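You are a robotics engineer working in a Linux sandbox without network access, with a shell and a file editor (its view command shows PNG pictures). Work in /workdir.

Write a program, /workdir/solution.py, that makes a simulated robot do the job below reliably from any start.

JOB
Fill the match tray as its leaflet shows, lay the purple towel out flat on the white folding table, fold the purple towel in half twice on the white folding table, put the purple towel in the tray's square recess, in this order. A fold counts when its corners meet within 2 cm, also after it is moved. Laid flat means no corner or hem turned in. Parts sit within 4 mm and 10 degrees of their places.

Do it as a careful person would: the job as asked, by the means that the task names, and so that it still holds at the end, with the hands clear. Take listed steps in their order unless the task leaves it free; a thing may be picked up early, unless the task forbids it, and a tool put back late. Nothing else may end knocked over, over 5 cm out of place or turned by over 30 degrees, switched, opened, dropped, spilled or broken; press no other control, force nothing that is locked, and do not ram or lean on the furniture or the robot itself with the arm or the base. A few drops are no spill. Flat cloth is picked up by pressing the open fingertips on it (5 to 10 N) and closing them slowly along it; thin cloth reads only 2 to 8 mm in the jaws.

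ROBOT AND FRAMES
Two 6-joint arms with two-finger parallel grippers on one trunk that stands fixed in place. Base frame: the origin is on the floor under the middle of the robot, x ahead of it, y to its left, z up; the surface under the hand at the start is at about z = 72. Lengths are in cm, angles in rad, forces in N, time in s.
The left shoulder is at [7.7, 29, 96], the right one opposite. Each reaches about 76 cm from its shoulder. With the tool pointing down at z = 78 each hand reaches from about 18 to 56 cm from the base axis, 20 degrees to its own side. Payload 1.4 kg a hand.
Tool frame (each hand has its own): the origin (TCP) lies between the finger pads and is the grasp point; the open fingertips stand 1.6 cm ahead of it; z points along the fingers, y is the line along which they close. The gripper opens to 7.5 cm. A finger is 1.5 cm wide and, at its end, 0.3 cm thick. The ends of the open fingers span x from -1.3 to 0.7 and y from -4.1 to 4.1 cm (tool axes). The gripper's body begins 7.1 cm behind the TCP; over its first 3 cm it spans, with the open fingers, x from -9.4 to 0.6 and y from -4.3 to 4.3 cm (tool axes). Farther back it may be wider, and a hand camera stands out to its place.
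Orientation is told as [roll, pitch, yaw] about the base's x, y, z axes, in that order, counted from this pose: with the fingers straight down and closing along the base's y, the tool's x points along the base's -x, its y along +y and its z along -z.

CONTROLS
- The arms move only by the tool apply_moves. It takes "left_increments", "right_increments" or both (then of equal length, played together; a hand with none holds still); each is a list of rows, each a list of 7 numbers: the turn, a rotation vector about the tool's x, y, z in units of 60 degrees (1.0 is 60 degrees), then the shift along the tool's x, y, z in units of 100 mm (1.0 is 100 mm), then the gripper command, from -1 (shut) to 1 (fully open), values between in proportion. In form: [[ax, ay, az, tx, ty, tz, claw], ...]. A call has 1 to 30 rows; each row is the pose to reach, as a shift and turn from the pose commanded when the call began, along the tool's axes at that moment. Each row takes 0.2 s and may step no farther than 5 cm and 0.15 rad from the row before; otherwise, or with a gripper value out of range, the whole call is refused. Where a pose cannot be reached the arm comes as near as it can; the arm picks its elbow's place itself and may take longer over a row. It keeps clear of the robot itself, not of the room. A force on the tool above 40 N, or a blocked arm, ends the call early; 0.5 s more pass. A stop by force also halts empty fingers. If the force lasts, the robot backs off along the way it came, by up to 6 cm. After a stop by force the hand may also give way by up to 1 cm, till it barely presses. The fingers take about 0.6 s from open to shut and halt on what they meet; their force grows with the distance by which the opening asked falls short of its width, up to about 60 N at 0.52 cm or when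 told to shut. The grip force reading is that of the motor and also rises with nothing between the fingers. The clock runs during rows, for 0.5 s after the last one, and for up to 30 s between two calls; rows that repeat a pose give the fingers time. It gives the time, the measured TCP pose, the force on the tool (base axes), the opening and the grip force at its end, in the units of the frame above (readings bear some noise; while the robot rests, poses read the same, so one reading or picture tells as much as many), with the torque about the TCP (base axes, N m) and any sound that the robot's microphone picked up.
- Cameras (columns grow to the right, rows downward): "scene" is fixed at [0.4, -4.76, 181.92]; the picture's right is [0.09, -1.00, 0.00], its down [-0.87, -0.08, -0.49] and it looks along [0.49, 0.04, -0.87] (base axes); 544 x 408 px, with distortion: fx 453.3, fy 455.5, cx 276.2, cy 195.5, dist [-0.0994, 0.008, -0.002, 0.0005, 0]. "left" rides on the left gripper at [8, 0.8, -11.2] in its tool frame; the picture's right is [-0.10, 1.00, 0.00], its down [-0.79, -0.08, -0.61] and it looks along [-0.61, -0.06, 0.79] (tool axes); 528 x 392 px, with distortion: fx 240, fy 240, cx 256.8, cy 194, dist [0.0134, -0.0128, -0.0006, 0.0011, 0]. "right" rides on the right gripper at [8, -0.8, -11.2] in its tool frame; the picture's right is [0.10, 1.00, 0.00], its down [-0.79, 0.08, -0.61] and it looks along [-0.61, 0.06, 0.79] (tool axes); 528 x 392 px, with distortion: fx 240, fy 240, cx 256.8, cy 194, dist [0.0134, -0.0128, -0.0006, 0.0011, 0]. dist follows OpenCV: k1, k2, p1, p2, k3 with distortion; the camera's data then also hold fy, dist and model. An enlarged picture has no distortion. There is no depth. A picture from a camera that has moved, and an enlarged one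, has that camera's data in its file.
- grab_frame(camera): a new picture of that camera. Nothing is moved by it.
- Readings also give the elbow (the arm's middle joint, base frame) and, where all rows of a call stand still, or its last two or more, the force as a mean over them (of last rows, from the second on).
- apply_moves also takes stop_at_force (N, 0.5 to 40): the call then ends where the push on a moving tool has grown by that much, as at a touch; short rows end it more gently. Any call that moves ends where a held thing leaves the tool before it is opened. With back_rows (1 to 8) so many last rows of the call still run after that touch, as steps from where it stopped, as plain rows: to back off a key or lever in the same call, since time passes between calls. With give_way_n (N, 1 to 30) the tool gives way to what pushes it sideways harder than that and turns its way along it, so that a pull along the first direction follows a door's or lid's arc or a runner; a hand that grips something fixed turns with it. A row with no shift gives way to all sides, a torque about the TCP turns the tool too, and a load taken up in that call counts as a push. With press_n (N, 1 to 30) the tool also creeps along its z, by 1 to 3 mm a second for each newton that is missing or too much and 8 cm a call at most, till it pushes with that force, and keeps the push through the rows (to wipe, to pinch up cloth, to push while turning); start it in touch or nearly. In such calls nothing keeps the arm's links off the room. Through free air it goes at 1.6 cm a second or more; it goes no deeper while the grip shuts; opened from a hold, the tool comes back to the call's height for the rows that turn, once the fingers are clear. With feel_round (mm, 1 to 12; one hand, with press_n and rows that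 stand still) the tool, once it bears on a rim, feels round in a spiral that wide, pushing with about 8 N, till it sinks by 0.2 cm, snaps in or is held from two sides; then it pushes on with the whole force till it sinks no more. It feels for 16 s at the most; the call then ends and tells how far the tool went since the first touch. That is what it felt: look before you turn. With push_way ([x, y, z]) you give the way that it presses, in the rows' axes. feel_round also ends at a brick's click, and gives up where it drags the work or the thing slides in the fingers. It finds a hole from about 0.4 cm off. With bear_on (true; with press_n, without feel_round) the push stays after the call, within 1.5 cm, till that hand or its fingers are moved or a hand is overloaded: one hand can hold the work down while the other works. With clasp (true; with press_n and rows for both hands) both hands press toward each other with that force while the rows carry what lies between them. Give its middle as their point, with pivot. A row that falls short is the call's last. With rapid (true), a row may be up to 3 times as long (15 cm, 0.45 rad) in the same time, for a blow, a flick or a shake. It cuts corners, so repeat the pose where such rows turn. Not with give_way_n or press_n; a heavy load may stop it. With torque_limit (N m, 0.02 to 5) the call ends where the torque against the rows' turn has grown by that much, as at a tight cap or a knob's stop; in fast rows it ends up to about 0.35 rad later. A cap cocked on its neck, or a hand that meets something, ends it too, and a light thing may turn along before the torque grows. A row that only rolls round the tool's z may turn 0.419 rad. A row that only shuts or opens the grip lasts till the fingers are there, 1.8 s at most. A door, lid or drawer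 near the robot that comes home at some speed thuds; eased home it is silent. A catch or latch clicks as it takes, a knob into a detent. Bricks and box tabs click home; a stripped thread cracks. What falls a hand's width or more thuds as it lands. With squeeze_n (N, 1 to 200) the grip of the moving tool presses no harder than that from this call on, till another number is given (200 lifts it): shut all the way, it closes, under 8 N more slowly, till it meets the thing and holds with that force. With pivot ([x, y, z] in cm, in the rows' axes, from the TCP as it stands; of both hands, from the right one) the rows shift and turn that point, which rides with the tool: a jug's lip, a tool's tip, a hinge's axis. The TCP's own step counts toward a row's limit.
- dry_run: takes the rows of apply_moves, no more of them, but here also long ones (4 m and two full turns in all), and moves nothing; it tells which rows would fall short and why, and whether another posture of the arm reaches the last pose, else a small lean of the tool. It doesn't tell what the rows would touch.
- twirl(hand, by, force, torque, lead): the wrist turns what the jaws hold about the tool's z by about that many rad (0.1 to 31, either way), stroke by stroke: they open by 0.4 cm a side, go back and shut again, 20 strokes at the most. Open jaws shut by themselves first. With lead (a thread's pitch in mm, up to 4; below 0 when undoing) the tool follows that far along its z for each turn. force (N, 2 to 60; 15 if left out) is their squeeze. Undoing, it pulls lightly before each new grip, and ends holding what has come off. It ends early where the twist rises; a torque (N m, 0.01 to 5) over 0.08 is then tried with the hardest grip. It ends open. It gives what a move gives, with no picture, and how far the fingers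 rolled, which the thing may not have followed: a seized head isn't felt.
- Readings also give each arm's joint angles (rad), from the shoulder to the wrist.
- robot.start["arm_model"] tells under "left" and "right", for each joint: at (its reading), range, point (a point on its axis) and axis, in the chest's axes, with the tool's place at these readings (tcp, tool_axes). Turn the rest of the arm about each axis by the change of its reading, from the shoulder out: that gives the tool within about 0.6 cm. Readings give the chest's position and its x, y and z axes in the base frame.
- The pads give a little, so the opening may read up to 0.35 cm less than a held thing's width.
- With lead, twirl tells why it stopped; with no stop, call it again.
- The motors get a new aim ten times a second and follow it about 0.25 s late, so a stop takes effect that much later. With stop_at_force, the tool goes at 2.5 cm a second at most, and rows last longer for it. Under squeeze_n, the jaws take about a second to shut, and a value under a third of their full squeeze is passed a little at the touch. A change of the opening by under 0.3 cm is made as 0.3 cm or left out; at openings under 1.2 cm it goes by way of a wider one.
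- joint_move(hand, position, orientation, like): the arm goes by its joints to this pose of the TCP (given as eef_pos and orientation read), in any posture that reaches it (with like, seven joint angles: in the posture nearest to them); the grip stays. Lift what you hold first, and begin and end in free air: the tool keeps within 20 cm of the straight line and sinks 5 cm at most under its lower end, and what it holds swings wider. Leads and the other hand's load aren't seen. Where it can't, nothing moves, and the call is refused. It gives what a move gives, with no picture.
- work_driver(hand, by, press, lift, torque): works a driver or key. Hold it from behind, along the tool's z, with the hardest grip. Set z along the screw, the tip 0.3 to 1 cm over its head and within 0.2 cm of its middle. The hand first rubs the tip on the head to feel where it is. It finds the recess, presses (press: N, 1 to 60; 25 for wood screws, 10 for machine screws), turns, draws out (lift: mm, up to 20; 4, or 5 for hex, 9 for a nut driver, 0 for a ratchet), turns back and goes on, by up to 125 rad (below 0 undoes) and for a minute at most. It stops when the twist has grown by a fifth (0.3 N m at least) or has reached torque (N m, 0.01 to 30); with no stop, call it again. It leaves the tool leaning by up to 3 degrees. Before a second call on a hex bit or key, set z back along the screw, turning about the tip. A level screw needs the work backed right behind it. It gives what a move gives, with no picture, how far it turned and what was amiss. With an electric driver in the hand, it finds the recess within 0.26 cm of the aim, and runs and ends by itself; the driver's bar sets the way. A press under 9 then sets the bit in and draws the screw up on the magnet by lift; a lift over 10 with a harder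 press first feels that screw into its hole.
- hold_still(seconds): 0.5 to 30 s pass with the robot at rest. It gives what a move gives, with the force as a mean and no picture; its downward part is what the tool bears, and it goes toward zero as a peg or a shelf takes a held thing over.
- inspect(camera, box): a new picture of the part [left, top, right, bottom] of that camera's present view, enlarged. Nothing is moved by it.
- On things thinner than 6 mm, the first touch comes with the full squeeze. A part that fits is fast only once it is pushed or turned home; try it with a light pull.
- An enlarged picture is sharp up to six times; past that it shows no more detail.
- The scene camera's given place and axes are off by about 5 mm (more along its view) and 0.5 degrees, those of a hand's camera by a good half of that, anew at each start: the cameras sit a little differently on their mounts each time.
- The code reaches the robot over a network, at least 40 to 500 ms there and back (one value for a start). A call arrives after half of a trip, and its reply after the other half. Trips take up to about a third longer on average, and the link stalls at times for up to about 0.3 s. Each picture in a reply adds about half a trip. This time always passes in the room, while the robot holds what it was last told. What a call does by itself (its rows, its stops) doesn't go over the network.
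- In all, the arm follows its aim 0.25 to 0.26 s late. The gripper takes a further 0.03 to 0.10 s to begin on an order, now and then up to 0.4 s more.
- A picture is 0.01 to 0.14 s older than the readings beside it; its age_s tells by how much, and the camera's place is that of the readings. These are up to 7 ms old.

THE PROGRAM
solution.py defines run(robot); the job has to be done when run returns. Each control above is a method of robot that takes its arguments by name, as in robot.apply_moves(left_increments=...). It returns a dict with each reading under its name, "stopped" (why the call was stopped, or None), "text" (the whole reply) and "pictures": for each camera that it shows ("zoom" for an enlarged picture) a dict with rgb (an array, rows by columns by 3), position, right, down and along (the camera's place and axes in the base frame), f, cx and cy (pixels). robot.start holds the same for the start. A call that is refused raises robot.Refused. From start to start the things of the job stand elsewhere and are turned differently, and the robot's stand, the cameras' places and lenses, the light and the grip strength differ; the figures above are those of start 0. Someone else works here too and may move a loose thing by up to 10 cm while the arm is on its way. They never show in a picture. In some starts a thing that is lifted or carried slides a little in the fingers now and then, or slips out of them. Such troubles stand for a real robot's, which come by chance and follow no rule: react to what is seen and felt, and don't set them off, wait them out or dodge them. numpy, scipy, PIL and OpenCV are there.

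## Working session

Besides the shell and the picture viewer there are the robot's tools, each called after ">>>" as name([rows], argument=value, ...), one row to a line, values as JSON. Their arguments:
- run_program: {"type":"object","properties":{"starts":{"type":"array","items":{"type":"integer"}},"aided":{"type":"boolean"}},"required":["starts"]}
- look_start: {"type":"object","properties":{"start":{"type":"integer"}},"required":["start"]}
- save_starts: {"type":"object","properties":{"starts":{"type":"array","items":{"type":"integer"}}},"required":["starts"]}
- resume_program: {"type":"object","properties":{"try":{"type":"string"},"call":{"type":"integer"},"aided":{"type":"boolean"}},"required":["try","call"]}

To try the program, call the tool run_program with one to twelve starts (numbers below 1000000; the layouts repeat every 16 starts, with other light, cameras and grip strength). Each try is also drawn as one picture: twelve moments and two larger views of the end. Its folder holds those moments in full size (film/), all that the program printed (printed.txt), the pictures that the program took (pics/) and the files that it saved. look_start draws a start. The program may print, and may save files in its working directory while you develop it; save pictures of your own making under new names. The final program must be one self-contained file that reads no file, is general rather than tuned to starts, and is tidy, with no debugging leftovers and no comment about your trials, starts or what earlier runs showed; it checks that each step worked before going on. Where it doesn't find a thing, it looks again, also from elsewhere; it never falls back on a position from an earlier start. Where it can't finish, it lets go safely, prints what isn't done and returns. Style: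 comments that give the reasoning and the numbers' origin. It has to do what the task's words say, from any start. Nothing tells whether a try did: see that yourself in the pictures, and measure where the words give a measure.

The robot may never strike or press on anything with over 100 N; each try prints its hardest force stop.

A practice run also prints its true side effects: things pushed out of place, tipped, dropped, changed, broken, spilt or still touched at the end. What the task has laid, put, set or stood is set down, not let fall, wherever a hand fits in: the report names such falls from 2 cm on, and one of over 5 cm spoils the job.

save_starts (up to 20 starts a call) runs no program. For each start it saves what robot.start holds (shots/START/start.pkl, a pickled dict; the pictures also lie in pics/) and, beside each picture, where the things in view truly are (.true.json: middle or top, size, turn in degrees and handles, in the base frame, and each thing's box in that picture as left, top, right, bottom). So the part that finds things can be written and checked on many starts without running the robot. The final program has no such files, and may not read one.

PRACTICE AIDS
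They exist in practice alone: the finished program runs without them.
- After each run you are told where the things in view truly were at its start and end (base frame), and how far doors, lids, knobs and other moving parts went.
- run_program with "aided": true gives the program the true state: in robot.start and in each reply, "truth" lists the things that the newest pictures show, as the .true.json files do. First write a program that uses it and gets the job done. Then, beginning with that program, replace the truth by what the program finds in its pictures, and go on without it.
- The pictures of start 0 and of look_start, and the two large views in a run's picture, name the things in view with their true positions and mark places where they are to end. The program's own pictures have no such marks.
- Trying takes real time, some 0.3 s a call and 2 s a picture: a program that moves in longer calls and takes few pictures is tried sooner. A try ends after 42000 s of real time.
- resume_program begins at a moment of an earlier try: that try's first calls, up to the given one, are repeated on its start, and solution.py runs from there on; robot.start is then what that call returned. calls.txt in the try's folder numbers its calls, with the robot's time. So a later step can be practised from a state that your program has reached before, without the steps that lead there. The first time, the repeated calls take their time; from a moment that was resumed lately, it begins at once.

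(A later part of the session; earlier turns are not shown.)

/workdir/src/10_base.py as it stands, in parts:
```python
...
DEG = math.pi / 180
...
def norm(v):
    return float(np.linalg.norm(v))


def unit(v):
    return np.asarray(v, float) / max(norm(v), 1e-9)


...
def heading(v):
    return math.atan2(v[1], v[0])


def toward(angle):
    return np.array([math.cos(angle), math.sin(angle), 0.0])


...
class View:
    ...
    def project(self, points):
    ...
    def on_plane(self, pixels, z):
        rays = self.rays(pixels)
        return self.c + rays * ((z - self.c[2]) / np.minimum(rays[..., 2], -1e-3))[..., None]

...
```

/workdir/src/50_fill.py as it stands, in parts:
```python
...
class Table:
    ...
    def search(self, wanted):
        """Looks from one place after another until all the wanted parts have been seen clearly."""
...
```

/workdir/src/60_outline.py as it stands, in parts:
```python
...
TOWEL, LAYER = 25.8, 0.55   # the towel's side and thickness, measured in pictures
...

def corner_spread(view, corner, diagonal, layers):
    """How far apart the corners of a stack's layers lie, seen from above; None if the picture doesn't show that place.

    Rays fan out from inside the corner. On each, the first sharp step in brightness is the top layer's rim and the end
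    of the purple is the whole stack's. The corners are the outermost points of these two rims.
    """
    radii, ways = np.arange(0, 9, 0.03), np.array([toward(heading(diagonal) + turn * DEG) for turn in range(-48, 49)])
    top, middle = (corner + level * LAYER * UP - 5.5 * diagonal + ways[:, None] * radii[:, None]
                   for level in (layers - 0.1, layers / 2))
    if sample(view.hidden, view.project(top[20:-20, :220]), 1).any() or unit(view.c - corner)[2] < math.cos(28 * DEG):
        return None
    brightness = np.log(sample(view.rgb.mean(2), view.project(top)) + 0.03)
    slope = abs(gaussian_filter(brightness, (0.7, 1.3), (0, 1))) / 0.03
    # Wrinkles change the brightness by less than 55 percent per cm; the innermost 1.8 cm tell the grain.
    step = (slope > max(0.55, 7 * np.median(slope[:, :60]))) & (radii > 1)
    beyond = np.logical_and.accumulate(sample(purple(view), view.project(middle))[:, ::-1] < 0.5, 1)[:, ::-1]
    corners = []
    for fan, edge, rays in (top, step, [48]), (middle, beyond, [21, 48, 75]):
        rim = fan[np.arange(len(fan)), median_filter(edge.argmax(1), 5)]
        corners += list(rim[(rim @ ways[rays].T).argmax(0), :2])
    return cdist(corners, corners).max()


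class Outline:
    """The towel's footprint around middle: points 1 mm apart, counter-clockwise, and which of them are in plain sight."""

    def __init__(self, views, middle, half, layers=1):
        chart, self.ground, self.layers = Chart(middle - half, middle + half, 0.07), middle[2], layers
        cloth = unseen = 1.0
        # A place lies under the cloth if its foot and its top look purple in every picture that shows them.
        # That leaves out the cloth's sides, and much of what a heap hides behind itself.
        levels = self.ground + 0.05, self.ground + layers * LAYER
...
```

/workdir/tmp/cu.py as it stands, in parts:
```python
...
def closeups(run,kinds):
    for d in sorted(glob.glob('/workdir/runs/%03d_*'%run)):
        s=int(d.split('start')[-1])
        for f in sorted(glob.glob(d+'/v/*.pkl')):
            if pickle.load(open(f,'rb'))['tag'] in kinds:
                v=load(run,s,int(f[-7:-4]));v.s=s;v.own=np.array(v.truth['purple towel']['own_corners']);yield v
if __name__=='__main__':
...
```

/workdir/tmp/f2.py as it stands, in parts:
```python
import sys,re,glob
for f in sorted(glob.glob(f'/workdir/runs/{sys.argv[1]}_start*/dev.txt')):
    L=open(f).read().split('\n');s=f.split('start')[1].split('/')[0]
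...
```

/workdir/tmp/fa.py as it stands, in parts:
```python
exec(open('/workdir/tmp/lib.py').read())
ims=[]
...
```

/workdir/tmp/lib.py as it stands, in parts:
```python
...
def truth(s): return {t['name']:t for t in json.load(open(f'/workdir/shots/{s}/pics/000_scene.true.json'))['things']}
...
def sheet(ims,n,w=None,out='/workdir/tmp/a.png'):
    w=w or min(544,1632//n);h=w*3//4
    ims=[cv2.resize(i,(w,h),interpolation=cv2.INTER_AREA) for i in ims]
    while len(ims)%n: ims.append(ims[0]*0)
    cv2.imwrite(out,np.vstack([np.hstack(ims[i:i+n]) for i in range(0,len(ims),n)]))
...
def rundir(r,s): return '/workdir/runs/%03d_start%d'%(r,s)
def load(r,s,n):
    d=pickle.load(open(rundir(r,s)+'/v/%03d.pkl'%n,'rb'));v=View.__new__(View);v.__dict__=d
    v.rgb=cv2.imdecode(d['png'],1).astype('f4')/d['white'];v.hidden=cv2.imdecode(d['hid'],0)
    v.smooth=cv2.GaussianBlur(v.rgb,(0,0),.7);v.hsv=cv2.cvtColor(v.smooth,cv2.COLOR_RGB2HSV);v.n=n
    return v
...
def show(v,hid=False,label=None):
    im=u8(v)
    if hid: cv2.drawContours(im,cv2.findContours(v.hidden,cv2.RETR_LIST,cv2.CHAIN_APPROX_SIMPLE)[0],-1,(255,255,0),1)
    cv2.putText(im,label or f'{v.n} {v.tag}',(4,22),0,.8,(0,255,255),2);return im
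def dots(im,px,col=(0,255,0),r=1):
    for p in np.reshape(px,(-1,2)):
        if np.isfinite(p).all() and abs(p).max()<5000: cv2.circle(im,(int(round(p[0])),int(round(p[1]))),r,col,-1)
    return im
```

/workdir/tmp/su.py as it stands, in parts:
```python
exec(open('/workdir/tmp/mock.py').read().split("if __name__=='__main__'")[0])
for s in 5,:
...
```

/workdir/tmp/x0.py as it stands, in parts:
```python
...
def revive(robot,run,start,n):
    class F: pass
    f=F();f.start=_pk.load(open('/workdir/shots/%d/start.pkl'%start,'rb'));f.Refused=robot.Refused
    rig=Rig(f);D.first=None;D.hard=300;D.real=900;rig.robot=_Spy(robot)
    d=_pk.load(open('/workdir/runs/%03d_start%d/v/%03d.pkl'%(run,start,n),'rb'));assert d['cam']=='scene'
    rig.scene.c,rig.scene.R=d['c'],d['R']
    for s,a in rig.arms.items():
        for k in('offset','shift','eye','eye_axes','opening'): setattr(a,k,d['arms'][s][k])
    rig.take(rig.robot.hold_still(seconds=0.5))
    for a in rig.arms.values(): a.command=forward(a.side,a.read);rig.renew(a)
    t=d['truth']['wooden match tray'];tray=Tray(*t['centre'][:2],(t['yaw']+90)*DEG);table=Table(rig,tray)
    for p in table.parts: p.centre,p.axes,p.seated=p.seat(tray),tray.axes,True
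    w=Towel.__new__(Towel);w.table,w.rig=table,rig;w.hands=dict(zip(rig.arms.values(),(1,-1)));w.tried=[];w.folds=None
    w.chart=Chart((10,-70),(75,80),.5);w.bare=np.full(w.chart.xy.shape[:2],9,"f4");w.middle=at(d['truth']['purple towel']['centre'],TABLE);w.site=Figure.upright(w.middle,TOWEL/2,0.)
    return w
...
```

View /workdir/tmp/a.png

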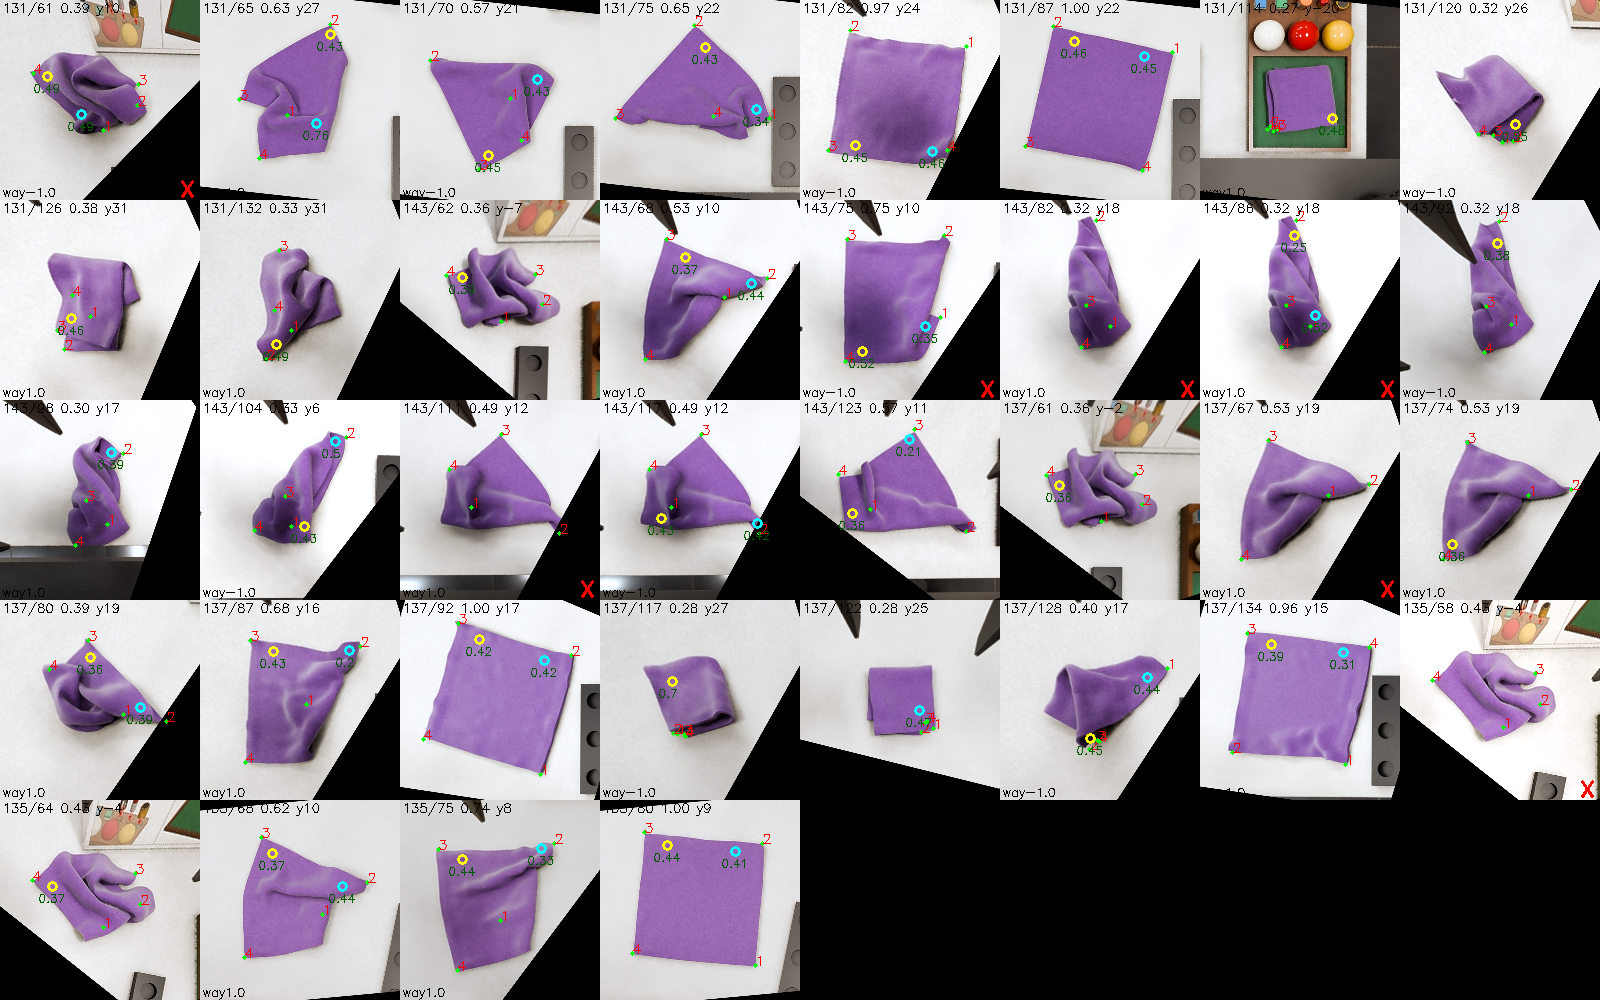

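```bash
cd /workdir && cat src/20_rig.py | sed -n 1,331p
```

```text
# ------------------------------------------------------------------------------------------------------ the rig

OPEN = 7.5
# Friction holds a joint until its command leads the reading by this much, going down and going up
# (measured with small steps of each joint; the values are kept up to date as the arm moves).
DEAD_BAND = np.array([[-4.5, -16.0, -9.0, -9.0, -9.0, -6.0], [4.5, 11.5, 7.0, 8.0, 9.0, 6.0]]) / 1000
STIFFNESS = np.array([60.0, 61.0, 60.0, 19.0, 19.0, 19.0])     # N m per rad of lead, from pressing on the table
# Against its readings each arm's mount is pitched up, and its joints sag by as much. The readings are true at one
# pose, with the fingers down and this far from the shoulder. All three were measured with pictures and touches.
MOUNT, SAG, TRUE_AT = rot([0, -1.4 * DEG, 0]), np.array([0, 1.25, 0.4, -0.4, 0, 0]) * DEG, np.array([34.0, 0.0, -2.0])
# The outline of an open finger in the tool's axes, measured on enlarged side views of the gripper:
# z, the least and the greatest x, and the thickness there.
FINGER = np.array([[1.6, -0.45, 0.65, 0.3], [-1.0, -2.9, 0.7, 0.8], [-3.0, -4.8, 0.75, 1.5], [-4.2, -6.3, 0.8, 1.9],
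                   [-5.3, -9.5, 0.8, 2.2], [-6.3, -9.5, 0.8, 2.3]])
TIP = FINGER[0, 0]


def finger_corners(opening, sign):
    return np.array([[x, sign * (opening / 2 + y), z] for z, x0, x1, thick in FINGER for x in (x0, x1)
                     for y in (0, thick)])


def pad(R):
    """The point, in the tool's axes, where the shut fingertips meet the table."""
    return np.array([0.1 + 0.55 * np.clip(-R[2, 0] / 0.15, -1, 1), 0.0, TIP])


class Arm:
    """One arm. Its poses are true ones: the readings plus the joint offsets and the shift found by calibration."""

    def __init__(self, side, start):
        self.side = side
        self.trim(SAG, 0.0)
        self.band = DEAD_BAND.copy()
        self.opening = OPEN
        self.take(start)
        self.picture = start['pictures'][side]
        self.white = table_white(self.picture['rgb'])
        view = View(self.picture, self.white)
        p, R = self.command = forward(side, self.read)
        self.eye, self.eye_axes = self.given_eye = (view.c - p) @ R, R.T @ view.R
        self.command_known = False

    def take(self, reply):
        """Keeps a reply's readings. The tool's pose has more digits than the joint angles, so they come from it."""
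        R = Rotation.from_euler('xyz', reply[self.side + '_orientation']).as_matrix() @ DOWN
        self.read = solve(self.side, np.array(reply[self.side + '_eef_pos'], float), R)[0]
        self.gap = float(reply[self.side + '_finger_gap'])
        self.force = np.array(reply.get(self.side + '_mean force', reply[self.side + '_ft_force']), float)

    def trim(self, offset, error):
        """Sets the joints' offsets, and the shift that leaves only this error where the readings are true."""
        home = SHOULDER[self.side] + TRUE_AT
        self.offset = offset
        self.shift = home + error - MOUNT @ forward(self.side, solve(self.side, home, DOWN)[0] + offset)[0]

    def skeleton(self, read):
        points, R = skeleton(self.side, read + self.offset)
        return points @ MOUNT.T + self.shift, MOUNT @ R

    def pose_at(self, read):
        points, R = self.skeleton(read)
        return points[-1], R

    def joints(self, p, R):
        """What the joints read at a true pose, and how far the arm is stretched there."""
        q, stretch = solve(self.side, (p - self.shift) @ MOUNT, MOUNT.T @ R)
        return q - self.offset, stretch

    @property
    def pose(self):
        return (*self.pose_at(self.read), self.opening)

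    def slack(self, p, R):
        """How far (rad) a pose is from the nearest joint limit or from the straight arm; below 0 it is out of reach."""
        q, stretch = self.joints(p, R)
        return min((q - LIMITS[:, 0]).min(), (LIMITS[:, 1] - q).min(), (0.995 - stretch) * 8)

    def eased(self, p, R):
        """The axes R, with the fingers leaning outward as much more as the wrist's range and the arm's length need."""
        for _ in range(25):
            q, stretch = self.joints(p, R)
            excess = max((q[3] - LIMITS[3, 1] + 0.03) / 3, (stretch - 0.993) * 2)
            if excess < 3e-4:
                break
            R = rot(min(excess, 0.1) * toward(q[0] - math.pi / 2)) @ R
        return R

    def pushing(self, p, R, force):
        """The pose to ask for so that the tool, stopped at (p, R), pushes with this force. The joints are springs."""
        q = self.joints(p, R)[0]
        levers = np.array([self.pose_at(q + 1e-4 * joint)[0] - self.pose_at(q)[0] for joint in np.eye(6)]) / 1e-2
        return self.pose_at(q + levers @ force / STIFFNESS)

    def path(self, *stops, step=3.0, rows=1):
        """Rows from the present pose through the stops, each (place, axes) or (place, axes, opening)."""
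        result = [self.pose]
        for stop in stops:
            result += glide(result[-1], (np.asarray(stop[0], float), *stop[1:], result[-1][2])[:3], step, rows)
        return result[1:]

    def swing(self, p, R, opening=None, start=None):
        """Rows to a pose with all joints turning evenly, for long ways through free air."""
        start = start or self.pose
        q0, q1 = (self.joints(place, self.eased(place, axes))[0] for place, axes in (start[:2], (p, R)))
        coarse = [self.pose_at(q0 + t * (q1 - q0)) for t in np.linspace(0, 1, 7)]
        n = math.ceil(sum(max(norm(b[0] - a[0]) / 3.4, norm(rotvec(a[1].T @ b[1])) / 0.1)
                          for a, b in zip(coarse, coarse[1:]))) + 1
        poses = [self.pose_at(q0 + ease(t) * (q1 - q0)) for t in np.arange(1, n + 1) / n]
        floor = min(start[0][2], p[2])
        return [(at(place, max(place[2], floor)), axes, start[2] if opening is None else opening) for place, axes in poses]

    def commands(self, rows):
        """The poses to command for these rows: each joint leads by its dead band in the way that it turns."""
        low, high = self.band
        lead = np.clip(solve(self.side, *self.command)[0] - self.read, low, high)
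        before, result = self.read, []
        for p, R, opening in rows:
            q = self.joints(p, self.eased(p, R))[0]
            lead = np.clip(lead + (q - before) / 0.003 * (high - low), low, high)
            result.append((*forward(self.side, np.clip(q + lead, *(0.995 * LIMITS.T))), opening))
            before = q
        return result

    def learn(self, before):
        """After a free move, what a joint still lags behind its command is the edge of its dead band."""
        lead = solve(self.side, *self.command)[0] - self.read
        for j, moved in enumerate(self.read - before):
            edge = int(moved > 0)
            if 0.003 < abs(moved) < 0.12 and abs(lead[j] - self.band[edge, j]) < 0.008:
                self.band[edge, j] += 0.35 * (lead[j] - self.band[edge, j])

    def camera(self, p, R, view=None):
        """A view (by default a blank one) with its camera where it is when the tool has this pose."""
        view = copy.copy(view or View(self.picture, self.white))
        view.c, view.R = p + R @ self.eye, R @ self.eye_axes
        return view

    def finger_mask(self, view, grow=0.15):
        """Where the fingers and the gripper's body cover a picture of this hand, with a margin of grow cm."""
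        mask = np.zeros(view.rgb.shape[:2], np.uint8)
        local = self.camera(np.zeros(3), np.eye(3), view)
        body = np.array(list(itertools.product((-9.5, 0.9), (-6.5, 6.5), (-6.0, -9.0))))
        pieces = [finger_corners(self.gap, sign)[i:i + 8] for sign in (-1, 1) for i in range(0, 20, 4)]
        for corners in pieces + [body]:
            cv2.fillConvexPoly(mask, cv2.convexHull(np.round(local.project(corners)).astype(np.int32)), 1)
        size = 2 * round(grow * local.scale(np.zeros(3))) + 1
        return cv2.dilate(mask, np.ones((size, size), np.uint8))


class Rig:
    """The robot: two arms and three cameras."""

    def __init__(self, robot):
        self.robot = robot
        self.arms = {side: Arm(side, robot.start) for side in SIDES}
        picture = robot.start['pictures']['scene']
        self.white = table_white(picture['rgb'])
        self.scene = View(picture, self.white)

    def take(self, reply):
        for arm in self.arms.values():
            arm.take(reply)
        return reply

    def move(self, paths, touching=False, **options):
        """Plays the rows of one or both arms, {arm: rows}. Returns why it stopped early, or None."""
        count = max(len(rows) for rows in paths.values())
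        tracks = {arm: [(*arm.command, arm.opening)] + arm.commands(rows + rows[-1:] * (count - len(rows)))
                  for arm, rows in paths.items()}
        i = 1
        while i < len(next(iter(tracks.values()))):
            # The lead can make a row longer than the 5 cm and 0.15 rad allowed; such rows are halved.
            if any(norm(t[i][0] - t[i - 1][0]) > 4.9 or norm(rotvec(t[i][1].T @ t[i - 1][1])) > 0.135
                   for t in tracks.values()):
                for track in tracks.values():
                    track.insert(i, halfway(track[i - 1], track[i]))
            else:
                i += 1
        before = {arm: arm.read for arm in paths}
        done = 1
        while done < i:
            # A call ends after 30 rows, or at 1.4 rad from its start, where turn vectors begin to overstate a step.
            end = done + 1
            while end < min(i, done + 30) and all(norm(rotvec(t[done - 1][1].T @ t[end][1])) < 1.4
                                                  for t in tracks.values()):
                end += 1
            stopped = self.play({arm: track[done:end] for arm, track in tracks.items()}, touching, options)
            if stopped:
                return stopped
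            done = end
        if not touching:
            for arm in paths:
                arm.learn(before[arm])
        return None

    def play(self, tracks, touching, options):
        for arm, track in tracks.items():
            p0, R0 = arm.command
            options = {**options, arm.side + '_increments': [
                [*map(float, rotvec(R0.T @ R) / (60 * DEG)), *map(float, (p - p0) @ R0 / 10),
                 float(np.clip(2 * opening / OPEN - 1, -1, 1))] for p, R, opening in track]}
        stopped = self.take(self.robot.apply_moves(**options))['stopped']
        for arm, track in tracks.items():
            arm.command, arm.opening = track[-1][:2], track[-1][2]
            if not touching and abs(solve(arm.side, *arm.command)[0] - arm.read).max() > 0.08:
                stopped = stopped or 'fell short'
        for arm in tracks:
            if stopped:
                # The robot has changed the commanded pose by itself; it lies near the reading.
                arm.command, arm.command_known = forward(arm.side, arm.read + arm.band.mean(0)), False
        return stopped

    def renew(self, arm):
        """Makes the commanded pose known exactly, by commanding the present one outright. For free air only."""
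        if not arm.command_known:
            p, R = forward(arm.side, arm.read)
            angles = Rotation.from_matrix(R @ DOWN).as_euler('xyz')
            try:
                self.take(self.robot.joint_move(hand=arm.side, position=p.tolist(), orientation=angles.tolist()))
            except self.robot.Refused:
                return
            arm.command, arm.command_known = (p, R), True

    def settle(self, arm, p, R, within=0.15, tries=2):
        """Trims the last millimetres that friction has left."""
        for _ in range(tries):
            now = arm.pose
            if norm(now[0] - p) < within and norm(rotvec(now[1].T @ R)) < 0.02:
                break
            self.move({arm: arm.path((p, R), step=0.6, rows=2)})

    def look(self, arm=None, around=None, margin=0.0):
        """A new picture of a hand's camera, or of the scene camera; enlarged around some points if they are given."""
        name = arm.side if arm else 'scene'
        whole = arm.camera(*arm.pose[:2]) if arm else self.scene
        box = None
        if around is not None:
            pixels = np.clip(whole.project(np.reshape(around, (-1, 3))), 0, whole.size)
            grow = margin * whole.scale(np.reshape(around, (-1, 3)).mean(0))
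            # Enlarging adds detail up to six times; the box gets the picture's own shape and stays inside it.
            half = max(((np.ptp(pixels, axis=0) / 2 + grow) / whole.size).max(), 0.5 / 6) * whole.size
            if half[0] < 0.42 * whole.size[0]:
                middle = np.clip((pixels.min(0) + pixels.max(0)) / 2, half, whole.size - half)
                box = [int(round(value)) for value in (*(middle - half), *(middle + half))]
        if box:
            picture = self.robot.inspect(camera=name, box=box)['pictures']['zoom']
        else:
            picture = self.robot.grab_frame(camera=name)['pictures'][name]
        view = View(picture, arm.white if arm else self.white)
        if arm:
            # An arm may still be settling when its move has ended, so the picture's own reading counts.
            R = view.R @ arm.given_eye[1].T
            arm.read = solve(arm.side, view.c - R @ arm.given_eye[0], R)[0]
            whole = arm.camera(*arm.pose[:2], view)
        view.c, view.R = whole.c, whole.R
        view.hidden = arm.finger_mask(view) if arm else self.arms_mask(view)
        return view

    def arms_mask(self, view, postures=None):
        """Where the arms cover a scene picture, drawn as rows of balls that hold links, motors and hand cameras."""
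        mask = np.zeros(view.rgb.shape[:2], np.uint8)
        for arm, read in (postures or {arm: arm.read for arm in self.arms.values()}).items():
            points, R = arm.skeleton(read)
            tcp = points[-1]
            links = [(points[0] - 10 * UP, points[0], 4.5), (points[0], points[1], 5.0), (points[1], points[2], 6.0),
                     (points[2], points[3], 6.0), (points[3], tcp + R @ [-4.4, 0, -8], 4.0),
                     (tcp + R @ [-4.4, 0, -5], tcp + R @ [-4.4, 0, -8], 7.0), (tcp + R @ [0, 4, 1], tcp + R @ [0, -4, 1], 1.5),
                     (tcp + R @ [-4.4, 0, -12.5], tcp + R @ [8.8, 0, -12.1], 2.0)]
            for a, b, radius in links:
                beads = np.linspace(a, b, 2 + int(2 * norm(b - a) / radius))
                for bead, pixel in zip(beads, np.clip(view.project(beads), -9000, 9000).astype(int).tolist()):
                    if unit(bead - view.c) @ view.R[:, 2] > 0.4:
                        cv2.circle(mask, pixel, int(min(radius * view.scale(bead), 2000)) + 1, 1, -1)
        return mask

    def park(self, *arms, clear=None):
        """Swings arms out to their own sides; given points, to where they hide the least of the ground between them."""
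        paths = {}
        for arm in arms:
            yaws = np.array([70, 40, 5, 120] if clear is not None else [70]) * DEG * (1 if arm.side == 'left' else -1)
            poses = [(at(SHOULDER[arm.side] + 26 * toward(yaw), 97.0), attitude(yaw, 10 * DEG)) for yaw in yaws]
            if clear is not None:
                ground = np.zeros(self.scene.rgb.shape[:2], np.uint8)
                cv2.fillConvexPoly(ground, cv2.convexHull(self.scene.project(clear).astype(np.int32)), 1)
                poses.sort(key=lambda pose: round(
                    20 * (ground & self.arms_mask(self.scene, {arm: arm.joints(*pose)[0]})).sum()
                    / max(ground.sum(), 1)))
            if norm(poses[0][0] - arm.pose[0]) > 2:
                paths[arm] = self.over(arm, *poses[0])
        if paths:
            self.move(in_turns(paths)[1])

    def over(self, arm, p, R, opening=None, height=85.0):
        """Rows that rise to a height above everything on the table, swing across and come straight down to a pose."""
        def aloft(place, axes):
            stops = [place + max(0.0, height - place[2]) * way_up(axes)]
            if stops[0][0] < 32 and stops[0][2] < 92:
                stops.append(np.array([32, *stops[0][1:]]))     # the hand turns only where it can't meet the shelf
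            return stops

        start, p = arm.pose, np.asarray(p, float)
        if norm((p - start[0])[:2]) < 3 and norm(rotvec(R.T @ start[1])) < 0.2:
            return arm.path((p, R, start[2] if opening is None else opening))
        rows = arm.path(*[(stop, start[1]) for stop in aloft(*start[:2]) if norm(stop - start[0]) > 1])
        *down, top = [p] + [stop for stop in aloft(p, R) if norm(stop - p) > 0.5]
        rows += arm.swing(top, R, opening, rows[-1] if rows else None)
        for stop in reversed(down):
            rows += glide(rows[-1], (stop, R, rows[-1][2]), 2.5, 2)
        return rows

    def go(self, arm, p, R, opening=None, height=85.0):
        """Takes one arm to a pose by way of free air, after parking the other one."""
        self.park(*(other for other in self.arms.values() if other is not arm))
        self.renew(arm)
        return self.move({arm: self.over(arm, p, R, opening, height)})

    def grip(self, openings, rows=1, **options):
        """Moves only the fingers, {arm: opening}."""
        return self.play({arm: [(*arm.command, opening)] * rows for arm, opening in openings.items()}, True, options)


def way_up(R):
    """The step for each cm of rise: straight up, but out from under the shelf if the fingers lean toward the robot."""
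    return np.array([max(0.0, R[0, 2] / R[2, 2]), 0.0, 1.0])


def halfway(a, b):
    return (a[0] + b[0]) / 2, a[1] @ rot(rotvec(a[1].T @ b[1]) / 2), b[2]
```

```bash
cd /workdir && cat > tmp/cs.py <<'E'
exec(open('/workdir/tmp/lib.py').read())
import re,inspect
src=open('/workdir/src/60_outline.py').read()
a=src.index('def corner_spread');b=src.index('class Outline')
exec(src[a:b].replace('def corner_spread','def cs').replace('return cdist(corners, corners).max()','return np.array(corners)'))
def cases(run,starts):
    for s in starts:
        L=open(rundir(run,s)+'/dev.txt').read().split('\n')
        for l in L:
            m=re.search(r'p(\d+)\]    corner_spread (\d) ([\d.]+) true',l)
            if not m: continue
            v=load(run,s,int(m[1])-1);k=int(m[2]);t=v.truth['purple towel'];o=np.array(t['own_corners'])
            z=72.4 if o[:,2].min()>72.6 and k==4 else 72.
            aim=v.on_plane(np.array(v.rgb.shape[1::-1])/2,z)
            oo=o[np.argsort(np.linalg.norm((o-aim)[:,:2],axis=1))[:k]];oo=oo[np.argsort(-oo[:,2])]
            d=unit((oo.mean(0)-t['centre'])*[1,1,0])
            if k==2:
                e=unit((o.mean(0)-t['centre'])*[1,1,0]);d=unit(e+unit((oo.mean(0)-o.mean(0))*[1,1,0]))
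            yield s,v,k,oo,aim,d,float(m[3])
if __name__=='__main__':
  ims=[]
  for s,v,k,oo,aim,d,meas in cases(43,(128,129,131,132,133,135,136,137,138,139,140)):
    c=cs(v,aim,d,k)
    if c is None: continue
    ang=math.acos(unit(v.c-aim)[2])/DEG;ways=[toward(heading(d)+t*DEG)[:2] for t in(-27,0,27)]
    vis=np.r_[oo[:1,:2],[oo[(oo[:,:2]@w).argmax(),:2] for w in ways]]
    off=(c-vis)
    print(s,v.n,v.cam[:5].ljust(5),k,'ang %2.0f'%ang,'meas %.2f/%.2f vis %.2f true %.2f'%(meas,cdist(c,c).max(),cdist(vis,vis).max(),cdist(oo[:,:2],oo[:,:2]).max()),'top z %.1f'%(oo[0,2]-aim[2]),'top-outer err',off[0]-off[1:].mean(0),'view',((v.c-aim)/(v.c-aim)[2])[:2])
    if k==4:
        im=show(v,label=f'{s}/{v.n} {cdist(c,c).max():.2f} {cdist(oo[:,:2],oo[:,:2]).max():.2f}');dots(im,v.project(oo),(0,255,0),3)
        dots(im,v.project(np.c_[c[:1],[aim[2]+(k-.1)*LAYER]]),(0,0,255),3);dots(im,v.project(np.c_[c[1:],[aim[2]+k/2*LAYER]*3]),(255,0,0),3);ims.append(im)
  sheet(ims,5)
E
python3 tmp/cs.py
```

```text
128 110 scene 2 ang 13 meas 1.58/1.53 vis 1.17 true 1.17 top z 1.0 top-outer err [ 0.02 -0.15] view [-0.13 -0.2 ]
128 111 scene 2 ang  6 meas 2.04/2.04 vis 1.80 true 1.80 top z 2.1 top-outer err [ 0.28 -0.23] view [-0.11  0.02]
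129 73 scene 2 ang 17 meas 0.43/0.42 vis 0.42 true 0.42 top z 1.2 top-outer err [0.04 0.14] view [-0.17 -0.26]
129 74 scene 2 ang 10 meas 1.04/1.01 vis 0.86 true 0.86 top z 1.1 top-outer err [ 0.06 -0.17] view [-0.17 -0.03]
129 80 scene 4 ang 18 meas 1.17/1.19 vis 1.04 true 1.90 top z 2.2 top-outer err [ 0.08 -0.08] view [-0.17 -0.28]
129 89 scene 4 ang 15 meas 1.50/1.49 vis 1.49 true 2.26 top z 2.2 top-outer err [ 0.12 -0.41] view [-0.17  0.2 ]
131 96 scene 2 ang 14 meas 1.24/1.32 vis 0.92 true 0.92 top z 1.7 top-outer err [-0.13 -0.03] view [-0.13 -0.22]
131 97 scene 2 ang  5 meas 0.77/0.77 vis 0.54 true 0.54 top z 1.3 top-outer err [ 0.11 -0.02] view [-0.08  0.01]
131 103 scene 4 ang 14 meas 1.07/1.06 vis 0.95 true 1.58 top z 2.6 top-outer err [0.06 0.01] view [-0.13 -0.22]
131 112 scene 4 ang 14 meas 1.87/1.82 vis 1.39 true 2.00 top z 2.7 top-outer err [ 0.16 -0.  ] view [-0.04  0.24]
132 82 scene 2 ang 13 meas 1.17/1.12 vis 0.81 true 0.81 top z 1.0 top-outer err [-0.14 -0.18] view [-0.17 -0.16]
132 83 scene 2 ang  8 meas 1.29/1.22 vis 1.08 true 1.08 top z 1.6 top-outer err [ 0.25 -0.13] view [-0.15  0.02]
132 89 scene 4 ang 13 meas 1.13/1.07 vis 0.95 true 1.46 top z 2.1 top-outer err [ 0.14 -0.05] view [-0.17 -0.16]
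132 94 scene 4 ang 13 meas 1.30/1.30 vis 1.20 true 1.46 top z 2.1 top-outer err [ 0.21 -0.05] view [-0.17 -0.16]
132 103 scene 4 ang 14 meas 1.39/1.40 vis 1.22 true 1.60 top z 2.0 top-outer err [ 0.13 -0.03] view [-0.13  0.2 ]
133 82 scene 2 ang 11 meas 1.07/1.03 vis 0.73 true 0.73 top z 1.3 top-outer err [0.15 0.06] view [-0.19 -0.04]
133 83 scene 2 ang 15 meas 1.84/1.89 vis 1.64 true 1.64 top z 1.9 top-outer err [ 0.35 -0.13] view [-0.19  0.19]
133 89 scene 4 ang 11 meas 2.44/2.35 vis 2.00 true 2.00 top z 2.3 top-outer err [ 0.26 -0.09] view [-0.2  -0.05]
135 89 scene 2 ang 15 meas 0.85/0.92 vis 0.36 true 0.36 top z 1.5 top-outer err [-0.15 -0.21] view [-0.16 -0.22]
135 90 scene 2 ang  9 meas 1.30/1.31 vis 0.98 true 0.98 top z 1.8 top-outer err [ 0.26 -0.19] view [-0.15 -0.05]
135 96 scene 4 ang 16 meas 0.96/0.97 vis 0.85 true 1.12 top z 2.2 top-outer err [ 0.08 -0.07] view [-0.17 -0.22]
135 105 scene 4 ang 10 meas 1.47/1.50 vis 1.33 true 1.60 top z 2.3 top-outer err [ 0.23 -0.07] view [-0.12  0.13]
136 84 left  2 ang 17 meas 1.65/1.62 vis 1.25 true 1.25 top z 1.4 top-outer err [ 0.08 -0.14] view [-0.28  0.12]
136 86 right 2 ang 16 meas 1.56/1.55 vis 1.17 true 1.17 top z 2.0 top-outer err [0.39 0.73] view [-0.19 -0.22]
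136 93 left  4 ang 17 meas 1.03/1.06 vis 0.73 true 1.30 top z 2.4 top-outer err [ 0.42 -0.1 ] view [-0.29  0.11]
136 103 right 4 ang 17 meas 1.33/1.35 vis 1.24 true 1.60 top z 2.3 top-outer err [ 0.26 -0.47] view [-0.3  -0.02]
137 102 left  2 ang 17 meas 0.68/0.73 vis 0.50 true 0.50 top z 0.9 top-outer err [0.18 0.04] view [-0.31 -0.03]
137 104 left  2 ang 17 meas 1.10/1.15 vis 1.00 true 1.00 top z 1.2 top-outer err [0.07 0.03] view [-0.19  0.23]
137 111 left  4 ang 17 meas 2.81/2.91 vis 2.34 true 2.34 top z 1.6 top-outer err [-0.03  0.02] view [-0.3  -0.03]
138 78 left  2 ang 17 meas 1.86/1.82 vis 1.48 true 1.48 top z 1.0 top-outer err [-0.05 -0.08] view [-0.3   0.03]
138 129 left  2 ang 17 meas 1.16/1.13 vis 0.76 true 0.76 top z 1.5 top-outer err [ 0.31 -0.01] view [-0.3   0.01]
138 131 left  2 ang 17 meas 0.96/0.96 vis 1.00 true 1.00 top z 1.6 top-outer err [ 0.44 -0.26] view [-0.18  0.25]
138 138 left  4 ang 17 meas 2.44/2.42 vis 1.63 true 1.63 top z 2.8 top-outer err [ 0.45 -0.11] view [-0.3   0.01]
139 87 scene 2 ang 17 meas 0.91/0.91 vis 0.72 true 0.72 top z 0.9 top-outer err [ 0.15 -0.08] view [-0.2  -0.24]
139 88 scene 2 ang 11 meas 1.28/1.26 vis 1.08 true 1.08 top z 1.7 top-outer err [ 0.23 -0.2 ] view [-0.18 -0.07]
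139 94 scene 4 ang 17 meas 1.07/1.05 vis 0.81 true 1.08 top z 2.1 top-outer err [ 0.19 -0.08] view [-0.2  -0.25]
139 103 scene 4 ang  9 meas 1.99/1.95 vis 1.82 true 1.84 top z 1.9 top-outer err [ 0.21 -0.01] view [-0.13  0.08]
139 145 scene 2 ang 17 meas 1.17/1.16 vis 0.98 true 0.98 top z 1.1 top-outer err [ 0.13 -0.07] view [-0.19 -0.24]
139 146 scene 2 ang 11 meas 0.72/0.74 vis 0.54 true 0.54 top z 1.5 top-outer err [0.3  0.03] view [-0.18 -0.07]
139 152 scene 4 ang 18 meas 2.25/2.28 vis 1.25 true 1.57 top z 1.9 top-outer err [0.03 0.12] view [-0.2  -0.25]
140 77 left  2 ang 17 meas 0.35/0.33 vis 0.10 true 0.10 top z 1.2 top-outer err [ 0.18 -0.12] view [-0.26  0.15]
140 79 right 2 ang 17 meas 0.86/0.85 vis 0.50 true 0.50 top z 1.7 top-outer err [0.25 0.49] view [-0.2  -0.23]
140 86 left  4 ang 17 meas 1.47/1.51 vis 1.30 true 1.30 top z 2.3 top-outer err [ 0.21 -0.13] view [-0.27  0.14]
140 96 right 4 ang  7 meas 1.84/1.92 vis 1.73 true 1.73 top z 2.2 top-outer err [ 0.21 -0.1 ] view [-0.12  0.03]
```

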